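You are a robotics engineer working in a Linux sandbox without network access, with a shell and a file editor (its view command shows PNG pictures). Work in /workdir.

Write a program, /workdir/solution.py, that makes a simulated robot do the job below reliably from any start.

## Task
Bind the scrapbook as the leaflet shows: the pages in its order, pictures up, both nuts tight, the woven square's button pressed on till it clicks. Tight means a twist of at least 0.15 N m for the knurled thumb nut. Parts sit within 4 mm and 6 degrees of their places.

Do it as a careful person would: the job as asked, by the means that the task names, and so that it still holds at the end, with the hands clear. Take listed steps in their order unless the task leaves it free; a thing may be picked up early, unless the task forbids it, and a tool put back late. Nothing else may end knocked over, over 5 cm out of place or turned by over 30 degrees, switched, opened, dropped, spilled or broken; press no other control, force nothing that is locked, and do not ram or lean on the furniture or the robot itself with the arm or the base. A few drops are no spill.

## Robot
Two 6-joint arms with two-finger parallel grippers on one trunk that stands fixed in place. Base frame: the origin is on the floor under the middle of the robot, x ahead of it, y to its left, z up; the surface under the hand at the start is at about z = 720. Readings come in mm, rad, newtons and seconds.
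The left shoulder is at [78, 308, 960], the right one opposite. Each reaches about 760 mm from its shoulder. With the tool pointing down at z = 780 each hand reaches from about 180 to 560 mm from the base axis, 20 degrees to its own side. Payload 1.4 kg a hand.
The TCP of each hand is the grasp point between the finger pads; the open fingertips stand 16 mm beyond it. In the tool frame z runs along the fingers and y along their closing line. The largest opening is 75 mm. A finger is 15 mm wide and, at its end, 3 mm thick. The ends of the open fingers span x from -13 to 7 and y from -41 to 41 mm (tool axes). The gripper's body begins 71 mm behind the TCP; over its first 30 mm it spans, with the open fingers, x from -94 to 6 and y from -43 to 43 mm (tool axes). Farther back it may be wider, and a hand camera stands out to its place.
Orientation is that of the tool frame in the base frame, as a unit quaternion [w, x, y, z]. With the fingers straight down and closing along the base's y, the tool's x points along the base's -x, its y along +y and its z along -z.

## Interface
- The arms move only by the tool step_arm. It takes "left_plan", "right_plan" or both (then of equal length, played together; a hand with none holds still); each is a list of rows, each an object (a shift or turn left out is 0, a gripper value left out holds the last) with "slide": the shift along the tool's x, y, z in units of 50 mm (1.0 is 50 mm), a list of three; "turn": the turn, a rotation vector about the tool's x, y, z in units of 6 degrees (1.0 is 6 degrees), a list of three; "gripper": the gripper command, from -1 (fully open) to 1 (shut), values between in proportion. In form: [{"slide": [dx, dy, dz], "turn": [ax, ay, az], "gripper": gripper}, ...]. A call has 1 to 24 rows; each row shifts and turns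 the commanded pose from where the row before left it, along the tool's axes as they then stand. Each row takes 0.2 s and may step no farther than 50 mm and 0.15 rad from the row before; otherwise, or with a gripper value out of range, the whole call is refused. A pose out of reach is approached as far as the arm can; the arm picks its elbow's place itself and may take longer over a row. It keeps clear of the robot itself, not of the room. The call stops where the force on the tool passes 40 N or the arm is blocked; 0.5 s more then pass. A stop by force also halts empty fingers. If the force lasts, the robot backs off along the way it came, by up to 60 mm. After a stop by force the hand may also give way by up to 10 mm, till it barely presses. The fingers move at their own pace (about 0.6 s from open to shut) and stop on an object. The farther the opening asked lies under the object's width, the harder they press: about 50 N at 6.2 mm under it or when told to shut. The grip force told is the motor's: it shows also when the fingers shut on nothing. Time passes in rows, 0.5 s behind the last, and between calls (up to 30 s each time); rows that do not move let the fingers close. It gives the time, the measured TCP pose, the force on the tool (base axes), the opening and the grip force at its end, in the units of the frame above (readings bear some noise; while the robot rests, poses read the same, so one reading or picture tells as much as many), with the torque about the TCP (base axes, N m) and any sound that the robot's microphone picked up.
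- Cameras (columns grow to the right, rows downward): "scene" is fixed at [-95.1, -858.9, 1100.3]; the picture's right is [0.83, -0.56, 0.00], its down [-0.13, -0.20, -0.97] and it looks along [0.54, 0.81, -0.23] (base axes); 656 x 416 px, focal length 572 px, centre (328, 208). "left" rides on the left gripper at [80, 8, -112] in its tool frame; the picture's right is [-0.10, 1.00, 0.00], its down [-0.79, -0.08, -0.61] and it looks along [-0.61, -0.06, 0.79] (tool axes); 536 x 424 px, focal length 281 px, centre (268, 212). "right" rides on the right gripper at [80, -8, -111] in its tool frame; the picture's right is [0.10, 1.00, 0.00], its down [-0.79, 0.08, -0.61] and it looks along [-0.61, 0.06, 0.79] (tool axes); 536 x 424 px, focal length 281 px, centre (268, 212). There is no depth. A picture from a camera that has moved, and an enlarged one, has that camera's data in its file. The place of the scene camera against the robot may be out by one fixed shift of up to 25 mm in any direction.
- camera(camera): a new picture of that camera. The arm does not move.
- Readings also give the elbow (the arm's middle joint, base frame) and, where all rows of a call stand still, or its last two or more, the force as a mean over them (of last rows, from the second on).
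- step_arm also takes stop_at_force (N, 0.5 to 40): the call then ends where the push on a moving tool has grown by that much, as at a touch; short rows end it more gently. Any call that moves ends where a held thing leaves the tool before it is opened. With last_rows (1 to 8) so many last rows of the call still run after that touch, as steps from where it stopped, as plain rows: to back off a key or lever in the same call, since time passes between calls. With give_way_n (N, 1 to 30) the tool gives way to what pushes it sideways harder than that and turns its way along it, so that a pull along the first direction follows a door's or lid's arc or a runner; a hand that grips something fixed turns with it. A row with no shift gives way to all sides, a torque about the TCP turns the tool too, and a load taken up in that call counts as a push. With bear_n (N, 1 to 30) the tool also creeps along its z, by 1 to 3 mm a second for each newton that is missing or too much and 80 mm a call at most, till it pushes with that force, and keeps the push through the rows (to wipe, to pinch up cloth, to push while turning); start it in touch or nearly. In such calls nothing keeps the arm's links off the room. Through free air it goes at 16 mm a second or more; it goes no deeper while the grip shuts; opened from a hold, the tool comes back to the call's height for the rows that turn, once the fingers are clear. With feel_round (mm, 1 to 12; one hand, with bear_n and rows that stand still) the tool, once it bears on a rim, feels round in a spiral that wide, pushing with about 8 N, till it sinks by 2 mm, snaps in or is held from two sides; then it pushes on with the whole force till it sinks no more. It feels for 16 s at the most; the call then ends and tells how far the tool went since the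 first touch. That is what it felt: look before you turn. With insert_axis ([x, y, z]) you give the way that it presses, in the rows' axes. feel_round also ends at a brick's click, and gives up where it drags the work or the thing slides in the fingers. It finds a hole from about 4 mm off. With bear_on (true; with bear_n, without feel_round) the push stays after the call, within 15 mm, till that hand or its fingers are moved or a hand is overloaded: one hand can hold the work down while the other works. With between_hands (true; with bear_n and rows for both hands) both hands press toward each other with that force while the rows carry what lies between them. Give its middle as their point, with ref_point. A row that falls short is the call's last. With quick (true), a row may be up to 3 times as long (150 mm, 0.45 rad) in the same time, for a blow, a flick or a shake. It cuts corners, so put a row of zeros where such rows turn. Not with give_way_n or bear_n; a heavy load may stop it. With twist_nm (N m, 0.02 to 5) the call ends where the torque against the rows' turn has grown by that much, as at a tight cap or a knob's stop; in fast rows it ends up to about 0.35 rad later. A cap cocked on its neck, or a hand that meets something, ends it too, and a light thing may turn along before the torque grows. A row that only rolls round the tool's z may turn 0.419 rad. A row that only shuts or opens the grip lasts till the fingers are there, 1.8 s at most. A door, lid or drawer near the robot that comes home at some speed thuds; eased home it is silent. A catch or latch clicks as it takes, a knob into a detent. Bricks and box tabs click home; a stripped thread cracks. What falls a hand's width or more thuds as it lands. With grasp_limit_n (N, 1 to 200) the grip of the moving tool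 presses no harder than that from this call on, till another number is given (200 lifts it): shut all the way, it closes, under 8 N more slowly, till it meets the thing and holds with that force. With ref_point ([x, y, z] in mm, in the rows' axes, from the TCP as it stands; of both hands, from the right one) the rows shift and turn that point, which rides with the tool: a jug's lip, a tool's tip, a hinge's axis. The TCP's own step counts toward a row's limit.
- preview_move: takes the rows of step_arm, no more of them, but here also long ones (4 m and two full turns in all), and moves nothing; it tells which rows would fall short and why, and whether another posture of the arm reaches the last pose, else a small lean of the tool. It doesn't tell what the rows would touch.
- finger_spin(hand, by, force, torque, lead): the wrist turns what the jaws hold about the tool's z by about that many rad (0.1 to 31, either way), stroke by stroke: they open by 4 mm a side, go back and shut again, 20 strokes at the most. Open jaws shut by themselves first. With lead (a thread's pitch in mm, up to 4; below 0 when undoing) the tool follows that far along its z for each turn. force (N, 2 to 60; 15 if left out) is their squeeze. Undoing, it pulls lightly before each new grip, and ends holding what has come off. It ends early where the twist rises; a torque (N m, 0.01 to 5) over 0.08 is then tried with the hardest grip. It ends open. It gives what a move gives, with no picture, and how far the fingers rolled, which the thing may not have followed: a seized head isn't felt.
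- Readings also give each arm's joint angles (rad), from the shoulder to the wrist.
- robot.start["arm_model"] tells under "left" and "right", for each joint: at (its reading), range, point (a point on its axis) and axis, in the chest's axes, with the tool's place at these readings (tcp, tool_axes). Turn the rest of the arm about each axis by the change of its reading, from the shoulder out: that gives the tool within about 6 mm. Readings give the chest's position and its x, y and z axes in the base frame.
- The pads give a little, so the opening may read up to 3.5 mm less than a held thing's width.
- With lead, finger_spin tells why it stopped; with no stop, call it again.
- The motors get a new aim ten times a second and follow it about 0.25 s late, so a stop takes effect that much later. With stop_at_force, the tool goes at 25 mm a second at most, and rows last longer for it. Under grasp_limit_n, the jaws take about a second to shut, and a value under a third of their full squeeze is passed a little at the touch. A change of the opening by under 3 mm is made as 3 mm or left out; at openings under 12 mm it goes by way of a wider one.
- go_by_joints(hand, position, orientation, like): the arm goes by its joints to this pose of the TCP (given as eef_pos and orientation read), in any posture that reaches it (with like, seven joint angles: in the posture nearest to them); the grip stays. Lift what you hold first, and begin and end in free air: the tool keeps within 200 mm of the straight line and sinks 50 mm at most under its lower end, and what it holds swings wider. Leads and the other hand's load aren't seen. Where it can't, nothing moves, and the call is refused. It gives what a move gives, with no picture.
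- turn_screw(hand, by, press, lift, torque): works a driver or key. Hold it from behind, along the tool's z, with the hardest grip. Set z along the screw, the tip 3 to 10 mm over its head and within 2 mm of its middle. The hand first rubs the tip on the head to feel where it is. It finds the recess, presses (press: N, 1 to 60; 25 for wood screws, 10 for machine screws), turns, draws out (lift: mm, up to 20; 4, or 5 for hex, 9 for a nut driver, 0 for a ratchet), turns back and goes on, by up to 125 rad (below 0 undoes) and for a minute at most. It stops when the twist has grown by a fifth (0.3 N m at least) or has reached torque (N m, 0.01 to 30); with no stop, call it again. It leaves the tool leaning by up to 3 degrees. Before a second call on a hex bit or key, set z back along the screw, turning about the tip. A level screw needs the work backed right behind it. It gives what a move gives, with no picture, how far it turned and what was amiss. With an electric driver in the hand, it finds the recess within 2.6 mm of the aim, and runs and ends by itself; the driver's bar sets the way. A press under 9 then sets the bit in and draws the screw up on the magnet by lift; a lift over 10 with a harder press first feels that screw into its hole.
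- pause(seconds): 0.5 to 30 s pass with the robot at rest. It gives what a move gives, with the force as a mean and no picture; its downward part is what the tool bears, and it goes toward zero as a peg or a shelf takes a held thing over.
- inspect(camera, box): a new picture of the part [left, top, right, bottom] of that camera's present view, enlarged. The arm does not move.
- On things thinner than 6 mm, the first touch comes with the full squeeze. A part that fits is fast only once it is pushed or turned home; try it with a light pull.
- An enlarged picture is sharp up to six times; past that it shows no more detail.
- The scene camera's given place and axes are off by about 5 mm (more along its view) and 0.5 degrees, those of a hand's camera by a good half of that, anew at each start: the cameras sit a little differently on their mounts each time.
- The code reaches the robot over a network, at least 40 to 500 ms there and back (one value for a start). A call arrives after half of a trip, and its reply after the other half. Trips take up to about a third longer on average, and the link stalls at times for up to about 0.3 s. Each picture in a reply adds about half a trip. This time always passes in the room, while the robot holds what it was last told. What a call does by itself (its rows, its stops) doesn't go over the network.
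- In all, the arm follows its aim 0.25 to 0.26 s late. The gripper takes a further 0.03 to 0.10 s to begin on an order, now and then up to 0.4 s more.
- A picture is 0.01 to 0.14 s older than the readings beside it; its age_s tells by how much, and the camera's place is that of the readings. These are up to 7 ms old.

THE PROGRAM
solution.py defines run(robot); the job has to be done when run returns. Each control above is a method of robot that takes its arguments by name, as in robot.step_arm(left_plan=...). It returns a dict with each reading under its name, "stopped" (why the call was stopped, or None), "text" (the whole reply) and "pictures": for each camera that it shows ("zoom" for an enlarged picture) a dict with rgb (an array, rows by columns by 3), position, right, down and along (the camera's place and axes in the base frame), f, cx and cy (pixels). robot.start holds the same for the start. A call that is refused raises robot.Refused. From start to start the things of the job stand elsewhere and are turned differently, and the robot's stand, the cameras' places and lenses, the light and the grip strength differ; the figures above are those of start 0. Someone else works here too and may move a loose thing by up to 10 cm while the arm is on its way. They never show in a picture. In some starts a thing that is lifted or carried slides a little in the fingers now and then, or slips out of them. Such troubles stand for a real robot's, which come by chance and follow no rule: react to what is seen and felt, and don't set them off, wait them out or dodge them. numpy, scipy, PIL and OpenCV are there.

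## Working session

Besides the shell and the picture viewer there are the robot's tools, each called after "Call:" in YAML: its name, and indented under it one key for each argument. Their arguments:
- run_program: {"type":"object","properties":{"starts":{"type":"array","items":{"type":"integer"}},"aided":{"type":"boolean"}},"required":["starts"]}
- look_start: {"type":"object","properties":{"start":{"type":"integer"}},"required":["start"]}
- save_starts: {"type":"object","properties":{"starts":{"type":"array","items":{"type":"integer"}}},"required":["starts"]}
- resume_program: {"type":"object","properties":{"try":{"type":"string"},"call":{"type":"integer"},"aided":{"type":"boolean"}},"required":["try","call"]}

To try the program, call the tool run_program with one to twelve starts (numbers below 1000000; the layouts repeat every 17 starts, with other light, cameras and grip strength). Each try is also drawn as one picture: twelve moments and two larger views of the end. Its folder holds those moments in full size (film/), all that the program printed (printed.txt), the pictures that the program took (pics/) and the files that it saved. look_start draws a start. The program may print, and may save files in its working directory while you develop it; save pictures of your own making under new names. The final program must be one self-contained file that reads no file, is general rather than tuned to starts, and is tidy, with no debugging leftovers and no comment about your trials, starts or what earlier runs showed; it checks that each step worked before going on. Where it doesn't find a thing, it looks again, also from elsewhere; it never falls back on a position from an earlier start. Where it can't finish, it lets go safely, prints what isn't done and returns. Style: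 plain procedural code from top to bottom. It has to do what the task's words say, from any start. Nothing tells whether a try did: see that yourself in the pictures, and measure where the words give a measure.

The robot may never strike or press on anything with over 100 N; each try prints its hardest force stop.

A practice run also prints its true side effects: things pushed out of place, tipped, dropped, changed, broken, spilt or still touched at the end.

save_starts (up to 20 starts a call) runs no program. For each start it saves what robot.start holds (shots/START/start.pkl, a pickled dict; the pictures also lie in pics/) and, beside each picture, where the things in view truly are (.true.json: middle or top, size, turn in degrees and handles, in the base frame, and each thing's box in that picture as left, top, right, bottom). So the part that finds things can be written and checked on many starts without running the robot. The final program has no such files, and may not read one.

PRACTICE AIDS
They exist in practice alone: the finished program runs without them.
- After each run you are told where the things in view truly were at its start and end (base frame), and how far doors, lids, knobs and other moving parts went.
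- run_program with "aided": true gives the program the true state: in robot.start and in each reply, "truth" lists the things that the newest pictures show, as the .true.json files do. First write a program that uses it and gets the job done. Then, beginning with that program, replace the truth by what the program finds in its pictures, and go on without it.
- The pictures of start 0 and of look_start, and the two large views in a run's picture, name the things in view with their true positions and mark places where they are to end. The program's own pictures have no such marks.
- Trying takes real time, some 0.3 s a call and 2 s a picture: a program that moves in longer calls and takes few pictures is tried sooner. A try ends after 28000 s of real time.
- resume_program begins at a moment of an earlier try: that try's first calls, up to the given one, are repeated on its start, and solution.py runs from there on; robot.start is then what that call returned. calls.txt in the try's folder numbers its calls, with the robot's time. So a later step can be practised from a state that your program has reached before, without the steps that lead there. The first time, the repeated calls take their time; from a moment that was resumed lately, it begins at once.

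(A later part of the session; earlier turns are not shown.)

View /tmp/m.png

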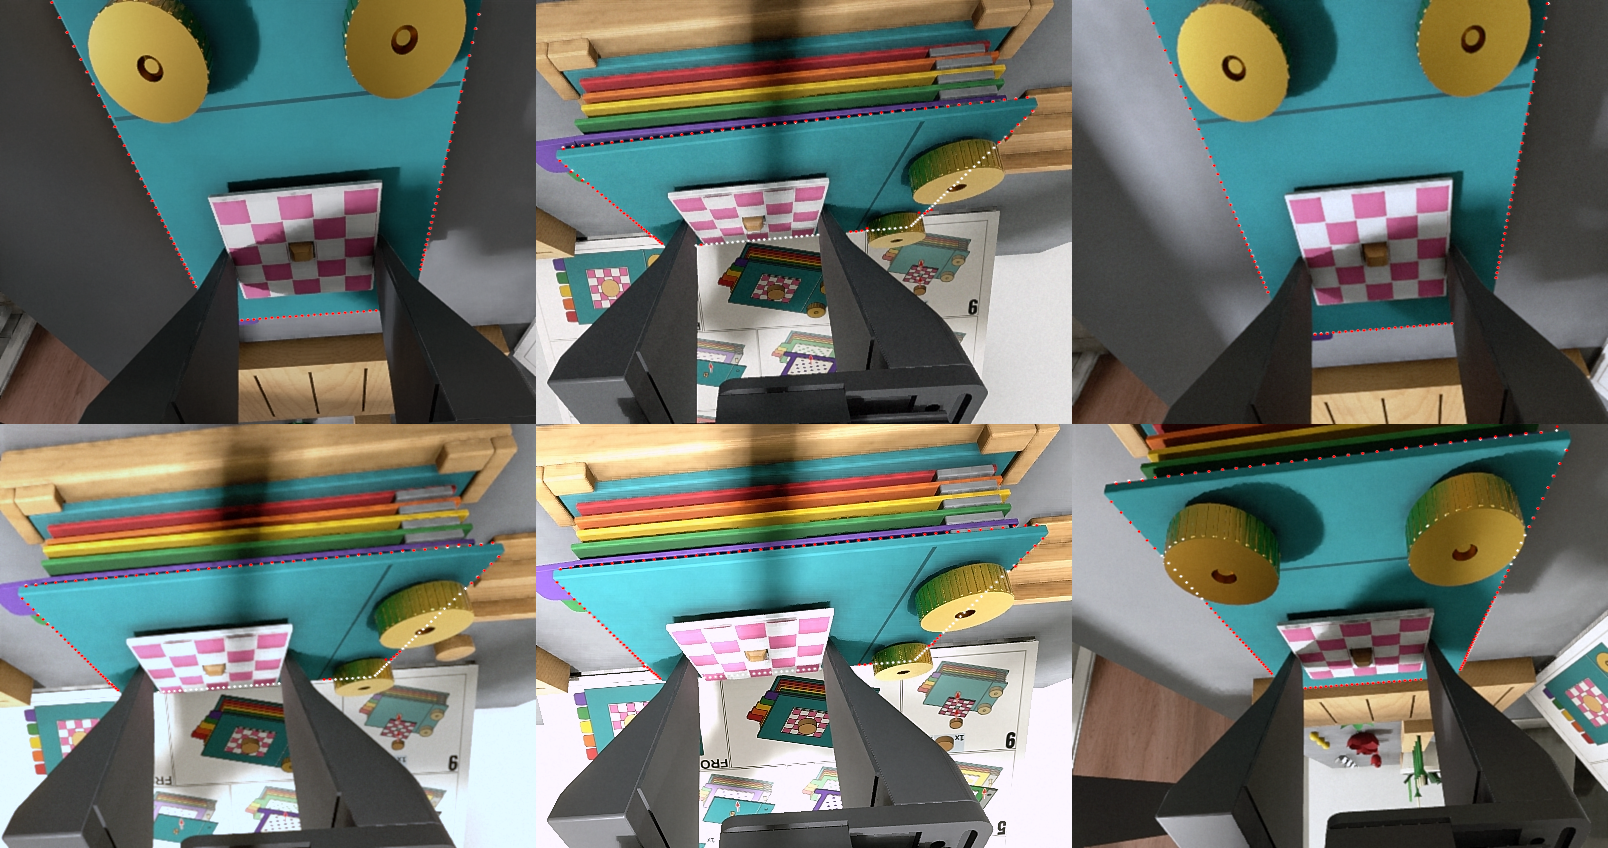

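```bash
cd /workdir && for s in 102 103 104 105 108 112 113 116 117; do echo "== $s"; grep -E "turning|tighten|nut end|stopped|grip nut" runs/032_start$s/notes.txt | cut -c1-190; grep -B3 "tighten" runs/032_start$s/notes.txt | grep "  nut " | cut -c1-100; done
```

```text
== 102
1092 p184   grip nut 24.0 29.1
1124 p193 turning right 10 60 -60
1578 p213 stopped: stopped in row 8 (right hand): the held thing left the tool; the commanded pose is now the measured one
1608 p214   tighten -50 friction 0.072 [0.08 0.12 0.12 0.18 0.09 0.12 0.13 0.2  0.09 0.21 0.19 0.24 0.23 0.25 0.24 0.28 0.31]
1613 p216 nut end 0.86 [-28.05   0.32  28.53  -0.15  -0.34   0.  ]
1648 p222   grip nut 22.3 28.1
1745 p259 turning right 10 60 -60
2008 p271 stopped: stopped in row 24 (right hand): the torque grew by the amount asked; the commanded pose is now the measured one
1570 p213   nut 0.84 [-29.02   1.73  28.85  -0.46   0.01  -0.  ]
1583 p214   nut 0.85 [-28.95   1.46  28.98  -0.36  -0.05  -0.  ]
== 103
1012 p160   grip nut 22.3 26.0
1036 p169 turning right 10 60 -60
1468 p189 stopped: stopped in row 6 (right hand): the torque grew by the amount asked; the commanded pose is now the measured one
1504 p190   tighten -72 friction 0.070 [ 0.03  0.05  0.1   0.11  0.12  0.13  0.15  0.15  0.17  0.19  0.18  0.22  0.13  0.14  0.1  -0.1   0.02  0.14  0.19  0.19  0.26  0.25  0.23  0.27  0.31]
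1509 p192 nut end 0.87 [-27.78  -0.72  28.18  -0.02  -0.    -0.  ]
1532 p196   grip nut 22.6 26.1
1559 p205 turning left 10 60 -60
1592 p208 stopped: stopped in row 5 (left hand): the torque grew by the amount asked; the commanded pose is now the measured one
1634 p209   tighten -116 friction 0.074 [-0.03 -0.03  0.02 -0.03 -0.03 -0.01 -0.03 -0.01  0.04 -0.08 -0.04  0.   -0.02 -0.04 -0.02 -0.02 -0.05 -0.01 -0.02 -0.06 -0.03  0.01 -0.03 -0.02 -0.07
1788 p216 stopped: stopped in row 10 (left hand): the torque grew by the amount asked; the commanded pose is now the measured one
1833 p217   tighten -116 friction 0.058 [-0.03  0.02 -0.03 -0.02 -0.01 -0.03 -0.06 -0.02 -0.02  0.01 -0.04  0.01  0.01 -0.03  0.   -0.02 -0.02  0.04 -0.01 -0.    0.01 -0.03 -0.01  0.02 -0.01
1849 p218 stopped: stopped in row 4 (left hand): the torque grew by the amount asked; the commanded pose is now the measured one
1889 p219   tighten -116 friction 0.058 [-0.01 -0.    0.04 -0.03  0.02 -0.03 -0.03  0.01 -0.01 -0.02 -0.02  0.03  0.02 -0.03 -0.01 -0.02  0.01  0.01  0.01  0.02 -0.04 -0.01 -0.03 -0.01  0.04
2086 p228 stopped: stopped in row 4 (left hand): the torque grew by the amount asked; the commanded pose is now the measured one
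2114 p229   tighten -40 friction 0.062 [0.07 0.1  0.13 0.13 0.16 0.15 0.18 0.21 0.22 0.22 0.26 0.26 0.26 0.27 0.32]
2118 p231 nut end 0.86 [27.62 -0.4  28.04 -0.17 -0.05  0.  ]
1461 p189   nut 0.85 [-29.17   1.21  29.44  -0.16  -0.19  -0.  ]
1472 p190   nut 0.84 [-28.82   1.21  29.3   -0.23  -0.02  -0.  ]
1587 p208   nut 0.84 [27.1   1.47 33.48 -0.03 -0.03 -0.  ]
1596 p209   nut 0.85 [26.6   0.75 33.47 -0.06 -0.09  0.  ]
1781 p216   nut 0.84 [26.75  1.1  31.92 -0.06  0.01 -0.  ]
1793 p217   nut 0.85 [27.36  1.17 31.84 -0.25  0.1  -0.  ]
1841 p218   nut 0.85 [28.27  1.13 31.7  -0.28  0.09  0.  ]
1852 p219   nut 0.86 [27.19  1.13 31.51 -0.07  0.02  0.  ]
2081 p228   nut 0.84 [27.44  1.84 29.22 -0.28  0.2   0.  ]
2090 p229   nut 0.83 [28.03  0.78 29.33 -0.21  0.01 -0.  ]
== 104
 932 p163   grip nut 22.4 31.6
 954 p172 turning right 10 60 -60
1304 p188 stopped: stopped in row 24 (right hand): the torque grew by the amount asked; the commanded pose is now the measured one
1345 p189   tighten -116 friction 0.066 [-0.04  0.02 -0.06 -0.03 -0.02  0.04  0.01 -0.02 -0.05 -0.03 -0.01 -0.05 -0.02  0.02 -0.03 -0.04 -0.01 -0.05  0.03  0.   -0.04 -0.04  0.01  0.   -0.07
1409 p192 stopped: stopped in row 3 (right hand): the torque grew by the amount asked; the commanded pose is now the measured one
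1440 p193   tighten -68 friction 0.069 [0.01 0.1  0.04 0.04 0.06 0.05 0.07 0.12 0.11 0.07 0.16 0.18 0.22 0.2  0.2  0.26 0.24 0.25 0.23 0.23 0.26 0.24 0.32]
1444 p195 nut end 0.86 [-27.78   2.5   27.65  -0.13   0.02  -0.  ]
1502 p206   grip nut 23.2 30.9
1522 p215 turning left 30 30 -90
1589 p219 stopped: stopped in row 18 (left hand): the torque grew by the amount asked; the commanded pose is now the measured one
1628 p220   tighten -116 friction 0.062 [-0.01 -0.01 -0.05 -0.03  0.01  0.01 -0.01  0.02  0.01 -0.06  0.   -0.02  0.02 -0.02 -0.01  0.02 -0.01 -0.08 -0.03 -0.04 -0.02  0.05 -0.01 -0.01 -0.01
1670 p222 stopped: stopped in row 24 (left hand): the torque grew by the amount asked; the commanded pose is now the measured one
1713 p223   tighten -116 friction 0.064 [ 0.   -0.01 -0.04  0.    0.04 -0.   -0.    0.01 -0.02 -0.   -0.01 -0.02 -0.01 -0.02 -0.01 -0.02 -0.03  0.01 -0.03 -0.04  0.03 -0.02 -0.02 -0.01  0.01
1728 p224 stopped: stopped in row 5 (left hand): the torque grew by the amount asked; the commanded pose is now the measured one
1764 p225   tighten -116 friction 0.064 [-0.03 -0.04 -0.02  0.02 -0.03 -0.03 -0.04 -0.01 -0.04 -0.04 -0.   -0.   -0.07 -0.05 -0.03 -0.01 -0.02 -0.05 -0.03 -0.03 -0.03 -0.   -0.05 -0.07 -0.05
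1877 p230 stopped: stopped in row 23 (left hand): the torque grew by the amount asked; the commanded pose is now the measured one
1917 p231   tighten -116 friction 0.065 [ 0.01 -0.03 -0.04 -0.05 -0.02 -0.06 -0.01 -0.   -0.04 -0.01  0.01 -0.   -0.03 -0.01 -0.01  0.01  0.01  0.   -0.05  0.01 -0.02 -0.01 -0.01 -0.01 -0.04
1937 p232 stopped: stopped in row 22 (left hand): the torque grew by the amount asked; the commanded pose is now the measured one
1981 p233   tighten -116 friction 0.065 [-0.05 -0.06 -0.06 -0.04 -0.04 -0.02  0.01 -0.03 -0.07 -0.04 -0.02 -0.04 -0.03 -0.03 -0.04 -0.01 -0.03 -0.07 -0.08 -0.05 -0.03  0.02 -0.04 -0.05 -0.01
2063 p237 stopped: stopped in row 4 (left hand): the torque grew by the amount asked; the commanded pose is now the measured one
2092 p238   tighten -68 friction 0.067 [-0.02 -0.05  0.03  0.01  0.03  0.01  0.09  0.05  0.09  0.1   0.13  0.14  0.17  0.19  0.17  0.24  0.17  0.22  0.19  0.29  0.24  0.32]
2096 p240 nut end 0.87 [27.78 -0.22 27.07 -0.09  0.05 -0.  ]
1290 p188   nut 0.83 [-27.78   3.39  30.55  -0.12  -0.06  -0.  ]
1312 p189   nut 0.81 [-28.     2.86  30.26  -0.1   -0.04  -0.  ]
1403 p192   nut 0.82 [-28.12   3.6   29.53  -0.49  -0.04  -0.  ]
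1412 p193   nut 0.81 [-27.75   3.42  29.53  -0.38  -0.1   -0.  ]
1576 p219   nut 0.86 [28.05 -0.94 32.15 -0.2   0.08 -0.  ]
1595 p220   nut 0.85 [28.07 -1.27 32.01 -0.23  0.07 -0.  ]
1658 p222   nut 0.87 [27.55 -1.41 31.5  -0.25  0.1  -0.  ]
1678 p223   nut 0.86 [27.55 -0.98 31.03 -0.32  0.15 -0.  ]
1722 p224   nut 0.86 [27.85 -1.27 31.42 -0.26  0.03 -0.  ]
1731 p225   nut 0.84 [27.59 -0.71 31.2  -0.29  0.02 -0.  ]
1866 p230   nut 0.87 [27.79 -0.85 29.77 -0.29  0.05 -0.  ]
1884 p231   nut 0.87 [28.01 -1.06 29.47 -0.3  -0.16 -0.  ]
1925 p232   nut 0.86 [27.97 -1.48 28.92 -0.27  0.03 -0.  ]
1945 p233   nut 0.85 [28.15 -1.51 28.82 -0.27 -0.13 -0.  ]
2055 p237   nut 0.81 [28.06 -0.96 28.14 -0.31  0.   -0.  ]
2066 p238   nut 0.84 [27.47 -1.01 27.86 -0.22 -0.1  -0.  ]
== 105
 880 p155   grip nut 22.3 27.7
 902 p166 turning left 10 60 -60
1299 p186 stopped: stopped in row 13 (left hand): the held thing left the tool; the commanded pose is now the measured one
1321 p187   tighten -36 friction 0.068 [0.16 0.11 0.12 0.15 0.13 0.14 0.18 0.21 0.22 0.24 0.25 0.25 0.28 0.29]
1325 p189 nut end 0.87 [-27.83  -0.32  28.2   -0.3   -0.11  -0.  ]
1359 p195   grip nut 22.3 27.5
1378 p204 turning left 10 60 -60
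1770 p224 stopped: stopped in row 11 (left hand): the torque grew by the amount asked; the commanded pose is now the measured one
1792 p225   tighten -34 friction 0.065 [0.08 0.1  0.15 0.16 0.17 0.19 0.18 0.17 0.28 0.25 0.21 0.27 0.29 0.31]
1795 p227 nut end 0.86 [26.99  1.08 28.22 -0.25 -0.07  0.  ]
1286 p186   nut 0.84 [-26.69   0.11  29.61  -0.45  -0.16  -0.  ]
1304 p187   nut 0.83 [-27.06  -0.36  29.2   -0.3   -0.26  -0.  ]
1761 p224   nut 0.84 [29.02  1.9  29.87 -0.34 -0.01  0.  ]
1774 p225   nut 0.85 [28.8   1.76 29.32 -0.31  0.01  0.  ]
== 108
 976 p167   grip nut 23.8 27.6
 995 p176 turning left 10 60 -60
1408 p196 stopped: stopped in row 11 (left hand): the torque grew by the amount asked; the commanded pose is now the measured one
1433 p197   tighten -38 friction 0.070 [0.1  0.17 0.1  0.17 0.17 0.19 0.16 0.18 0.26 0.21 0.25 0.24 0.23 0.29 0.28 0.32]
1437 p199 nut end 0.86 [-28.37   1.86  27.65  -0.24   0.31  -0.  ]
1496 p208   grip nut 23.7 27.9
1517 p219 turning left 30 30 -90
1931 p239 stopped: stopped in row 7 (left hand): the torque grew by the amount asked; the commanded pose is now the measured one
1956 p240   tighten -44 friction 0.092 [0.03 0.07 0.02 0.18 0.09 0.17 0.1  0.18 0.22 0.22 0.26 0.2  0.22 0.24 0.25 0.35]
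1960 p242 nut end 0.84 [27.47 -0.56 27.82  0.03 -0.07 -0.  ]
1398 p196   nut 0.81 [-26.62   2.39  28.93  -0.37  -0.03  -0.  ]
1413 p197   nut 0.81 [-27.34   2.35  28.74  -0.29  -0.03  -0.  ]
1922 p239   nut 0.87 [27.88 -0.83 28.15 -0.23  0.15  0.  ]
1936 p240   nut 0.84 [27.91 -1.   28.31 -0.22  0.05 -0.  ]
== 112
1135 p181   grip nut 22.3 26.4
1160 p190 turning left 10 60 -60
1580 p210 stopped: stopped in row 5 (left hand): the torque grew by the amount asked; the commanded pose is now the measured one
1619 p211   tighten -70 friction 0.076 [-0.05  0.04  0.04  0.1   0.08  0.09  0.1   0.15  0.1   0.14  0.13  0.18  0.19  0.15  0.14  0.16  0.23  0.18  0.25  0.31  0.21  0.23  0.27  0.25  0.29]
1624 p213 nut end 0.85 [-27.87   0.41  28.06  -0.05   0.07  -0.  ]
1741 p229   grip nut 24.0 28.8
1774 p240 turning right 10 60 -60
1574 p210   nut 0.81 [-27.46   3.03  29.17  -0.36  -0.08  -0.  ]
1584 p211   nut 0.82 [-28.58   2.28  28.8   -0.2   -0.19  -0.  ]
== 113
 848 p159   grip nut 22.2 27.6
 869 p170 turning left 10 60 -60
1153 p185 stopped: stopped in row 19 (left hand): the held thing left the tool; the commanded pose is now the measured one
1193 p186   tighten -116 friction 0.067 [-0.05 -0.03 -0.03 -0.06 -0.06 -0.04 -0.05 -0.   -0.01 -0.02 -0.04 -0.03 -0.04  0.02 -0.02  0.01 -0.01 -0.01 -0.03 -0.05  0.02 -0.04 -0.02 -0.05 -0.04
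1271 p190 stopped: stopped in row 21 (left hand): the held thing left the tool; the commanded pose is now the measured one
1296 p191   tighten -34 friction 0.068 [0.09 0.21 0.16 0.16 0.15 0.19 0.17 0.2  0.21 0.24 0.24 0.24 0.25 0.32 0.34]
1300 p193 nut end 0.85 [-27.66  -1.06  27.95  -0.15   0.18  -0.  ]
1357 p202   grip nut 24.0 27.2
1421 p233 turning left 25 30 -90
1642 p244 stopped: stopped in row 21 (left hand): the torque grew by the amount asked; the commanded pose is now the measured one
1681 p245   tighten -116 friction 0.060 [-0.02 -0.04 -0.03  0.01 -0.05 -0.   -0.02 -0.03 -0.01 -0.01 -0.03 -0.03 -0.   -0.04 -0.03  0.01  0.03 -0.02 -0.02 -0.06 -0.03 -0.05 -0.04 -0.04 -0.03
1853 p253 stopped: stopped in row 13 (left hand): the torque grew by the amount asked; the commanded pose is now the measured one
1884 p254   tighten -82 friction 0.070 [-0.04 -0.02 -0.05 -0.02  0.01  0.02  0.07  0.01  0.05  0.01 -0.13  0.06  0.15  0.07  0.1   0.11  0.12  0.21  0.17  0.21  0.22  0.24  0.28  0.29]
1888 p256 nut end 0.87 [26.95  0.25 28.04 -0.29 -0.11  0.  ]
1140 p185   nut 0.81 [-26.91   2.64  30.59  -0.06  -0.01  -0.  ]
1159 p186   nut 0.81 [-27.91   3.29  30.49  -0.01  -0.    -0.  ]
1260 p190   nut 0.83 [-27.56   3.35  29.67  -0.35   0.1   -0.  ]
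1278 p191   nut 0.81 [-27.22   3.61  29.56  -0.27   0.01  -0.  ]
1632 p244   nut 0.87 [27.22  1.42 31.43 -0.22  0.12 -0.  ]
1649 p245   nut 0.87 [28.16  0.94 30.71 -0.28  0.31 -0.  ]
1844 p253   nut 0.82 [28.04  0.53 29.42 -0.3   0.06 -0.  ]
1858 p254   nut 0.81 [27.94  0.75 29.21 -0.31  0.07 -0.  ]
== 116
1083 p187   grip nut 22.3 25.8
1112 p198 turning left 10 60 -60
1501 p218 stopped: stopped in row 6 (left hand): the torque grew by the amount asked; the commanded pose is now the measured one
1529 p219   tighten -56 friction 0.072 [0.04 0.07 0.09 0.03 0.09 0.13 0.13 0.16 0.21 0.2  0.18 0.23 0.2  0.25 0.24 0.25 0.23 0.23 0.28 0.31]
1533 p221 nut end 0.86 [-27.94   2.14  28.19  -0.07  -0.05  -0.  ]
1601 p230   grip nut 23.0 27.1
1622 p239 turning right 10 60 -60
1866 p251 stopped: stopped in row 24 (right hand): the torque grew by the amount asked; the commanded pose is now the measured one
1909 p252   tighten -116 friction 0.052 [ 0.02 -0.01 -0.05 -0.   -0.03  0.01 -0.03 -0.03 -0.   -0.01  0.05  0.02 -0.01 -0.01 -0.   -0.   -0.02 -0.02  0.04  0.   -0.   -0.03  0.02  0.    0.02
2056 p259 stopped: stopped in row 16 (right hand): the torque grew by the amount asked; the commanded pose is now the measured one
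2076 p260   tighten -30 friction 0.052 [0.08 0.13 0.1  0.2  0.22 0.19 0.27 0.22 0.23 0.34 0.28]
2080 p262 nut end 0.85 [27.41  0.53 28.13 -0.27  0.    0.  ]
1495 p218   nut 0.84 [-28.4    1.99  29.03  -0.2   -0.16   0.  ]
1505 p219   nut 0.84 [-29.12   0.71  28.77  -0.15  -0.21  -0.  ]
1854 p251   nut 0.83 [28.52  1.73 30.86 -0.23 -0.06 -0.  ]
1874 p252   nut 0.83 [28.63  1.84 30.7  -0.26 -0.11 -0.  ]
2048 p259   nut 0.80 [28.37  1.26 28.64 -0.36 -0.07 -0.  ]
2062 p260   nut 0.84 [28.25  1.49 28.98 -0.32 -0.15  0.  ]
== 117
 916 p171   grip nut 23.9 29.0
 933 p180 turning left 10 60 -60
1314 p200 stopped: stopped in row 6 (left hand): the torque grew by the amount asked; the commanded pose is now the measured one
1341 p201   tighten -48 friction 0.071 [0.02 0.1  0.11 0.11 0.09 0.19 0.15 0.18 0.28 0.19 0.2  0.23 0.25 0.12 0.27 0.31 0.32]
1345 p203 nut end 0.85 [-27.68  -0.57  27.73  -0.27   0.14   0.  ]
1383 p208   grip nut 23.9 27.7
1409 p221 turning left 15 60 -60
1829 p241 stopped: stopped in row 7 (left hand): the torque grew by the amount asked; the commanded pose is now the measured one
1850 p242   tighten -32 friction 0.049 [-0.01  0.14  0.14  0.14  0.13  0.18  0.16  0.18  0.26  0.23  0.25  0.3   0.29]
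1853 p244 nut end 0.85 [26.18  1.14 27.9  -0.19 -0.26  0.  ]
1307 p200   nut 0.82 [-27.45   1.81  29.14  -0.41  -0.13  -0.  ]
1318 p201   nut 0.83 [-28.01   1.83  28.74  -0.3   -0.1   -0.  ]
1821 p241   nut 0.81 [28.59  3.01 28.63 -0.19  0.12  0.  ]
1832 p242   nut 0.80 [28.64  3.05 28.7  -0.15  0.1   0.  ]
```

```bash
cd /workdir && time python3 an25.py 2>&1 | grep -E "^(old|none|red|orange|yellow|green|purple)"
```

```text
red [ 0.29  0.59  1.76 -0.05 -0.2   0.41] [0.36 0.56 0.7  0.45 0.15 0.31]
orange [-0.03  0.51  6.66 -0.25 -0.11  0.75] [0.45 0.6  0.64 0.51 0.21 0.41]
yellow [-0.12  0.36 11.19  0.08 -0.04  0.38] [0.46 1.02 0.75 0.61 0.45 0.22]
green [-0.28 -0.22 15.71 -0.1   0.02 -0.38] [0.44 0.63 0.45 0.46 0.38 0.55]
purple [ 0.07 -0.06 20.71  0.02  0.44  0.31] [0.51 0.91 0.53 0.3  0.4  0.34]
old          xy [-0.48  0.77] [0.7 0.9] z 37.5 0.68 multi [0.67 0.92] ray-corrected [-0.52  0.61] [0.68 1.01]
none         xy [-0.47  0.69] [0.73 0.93] z 37.7 0.71 multi [0.61 0.99] ray-corrected [-0.45  0.39] [0.53 1.03]
none+posts   xy [-0.5   0.72] [0.71 0.89] z 37.7 0.61 multi [0.69 0.94] ray-corrected [-0.46  0.44] [0.63 0.94]
none stiff   xy [-0.69  0.6 ] [0.7  0.86] z 37.7 0.60 multi [0.55 0.88] ray-corrected [-0.79  0.38] [0.58 1.08]
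real	0m22.420s
user	0m42.019s
sys	0m0.535s
```

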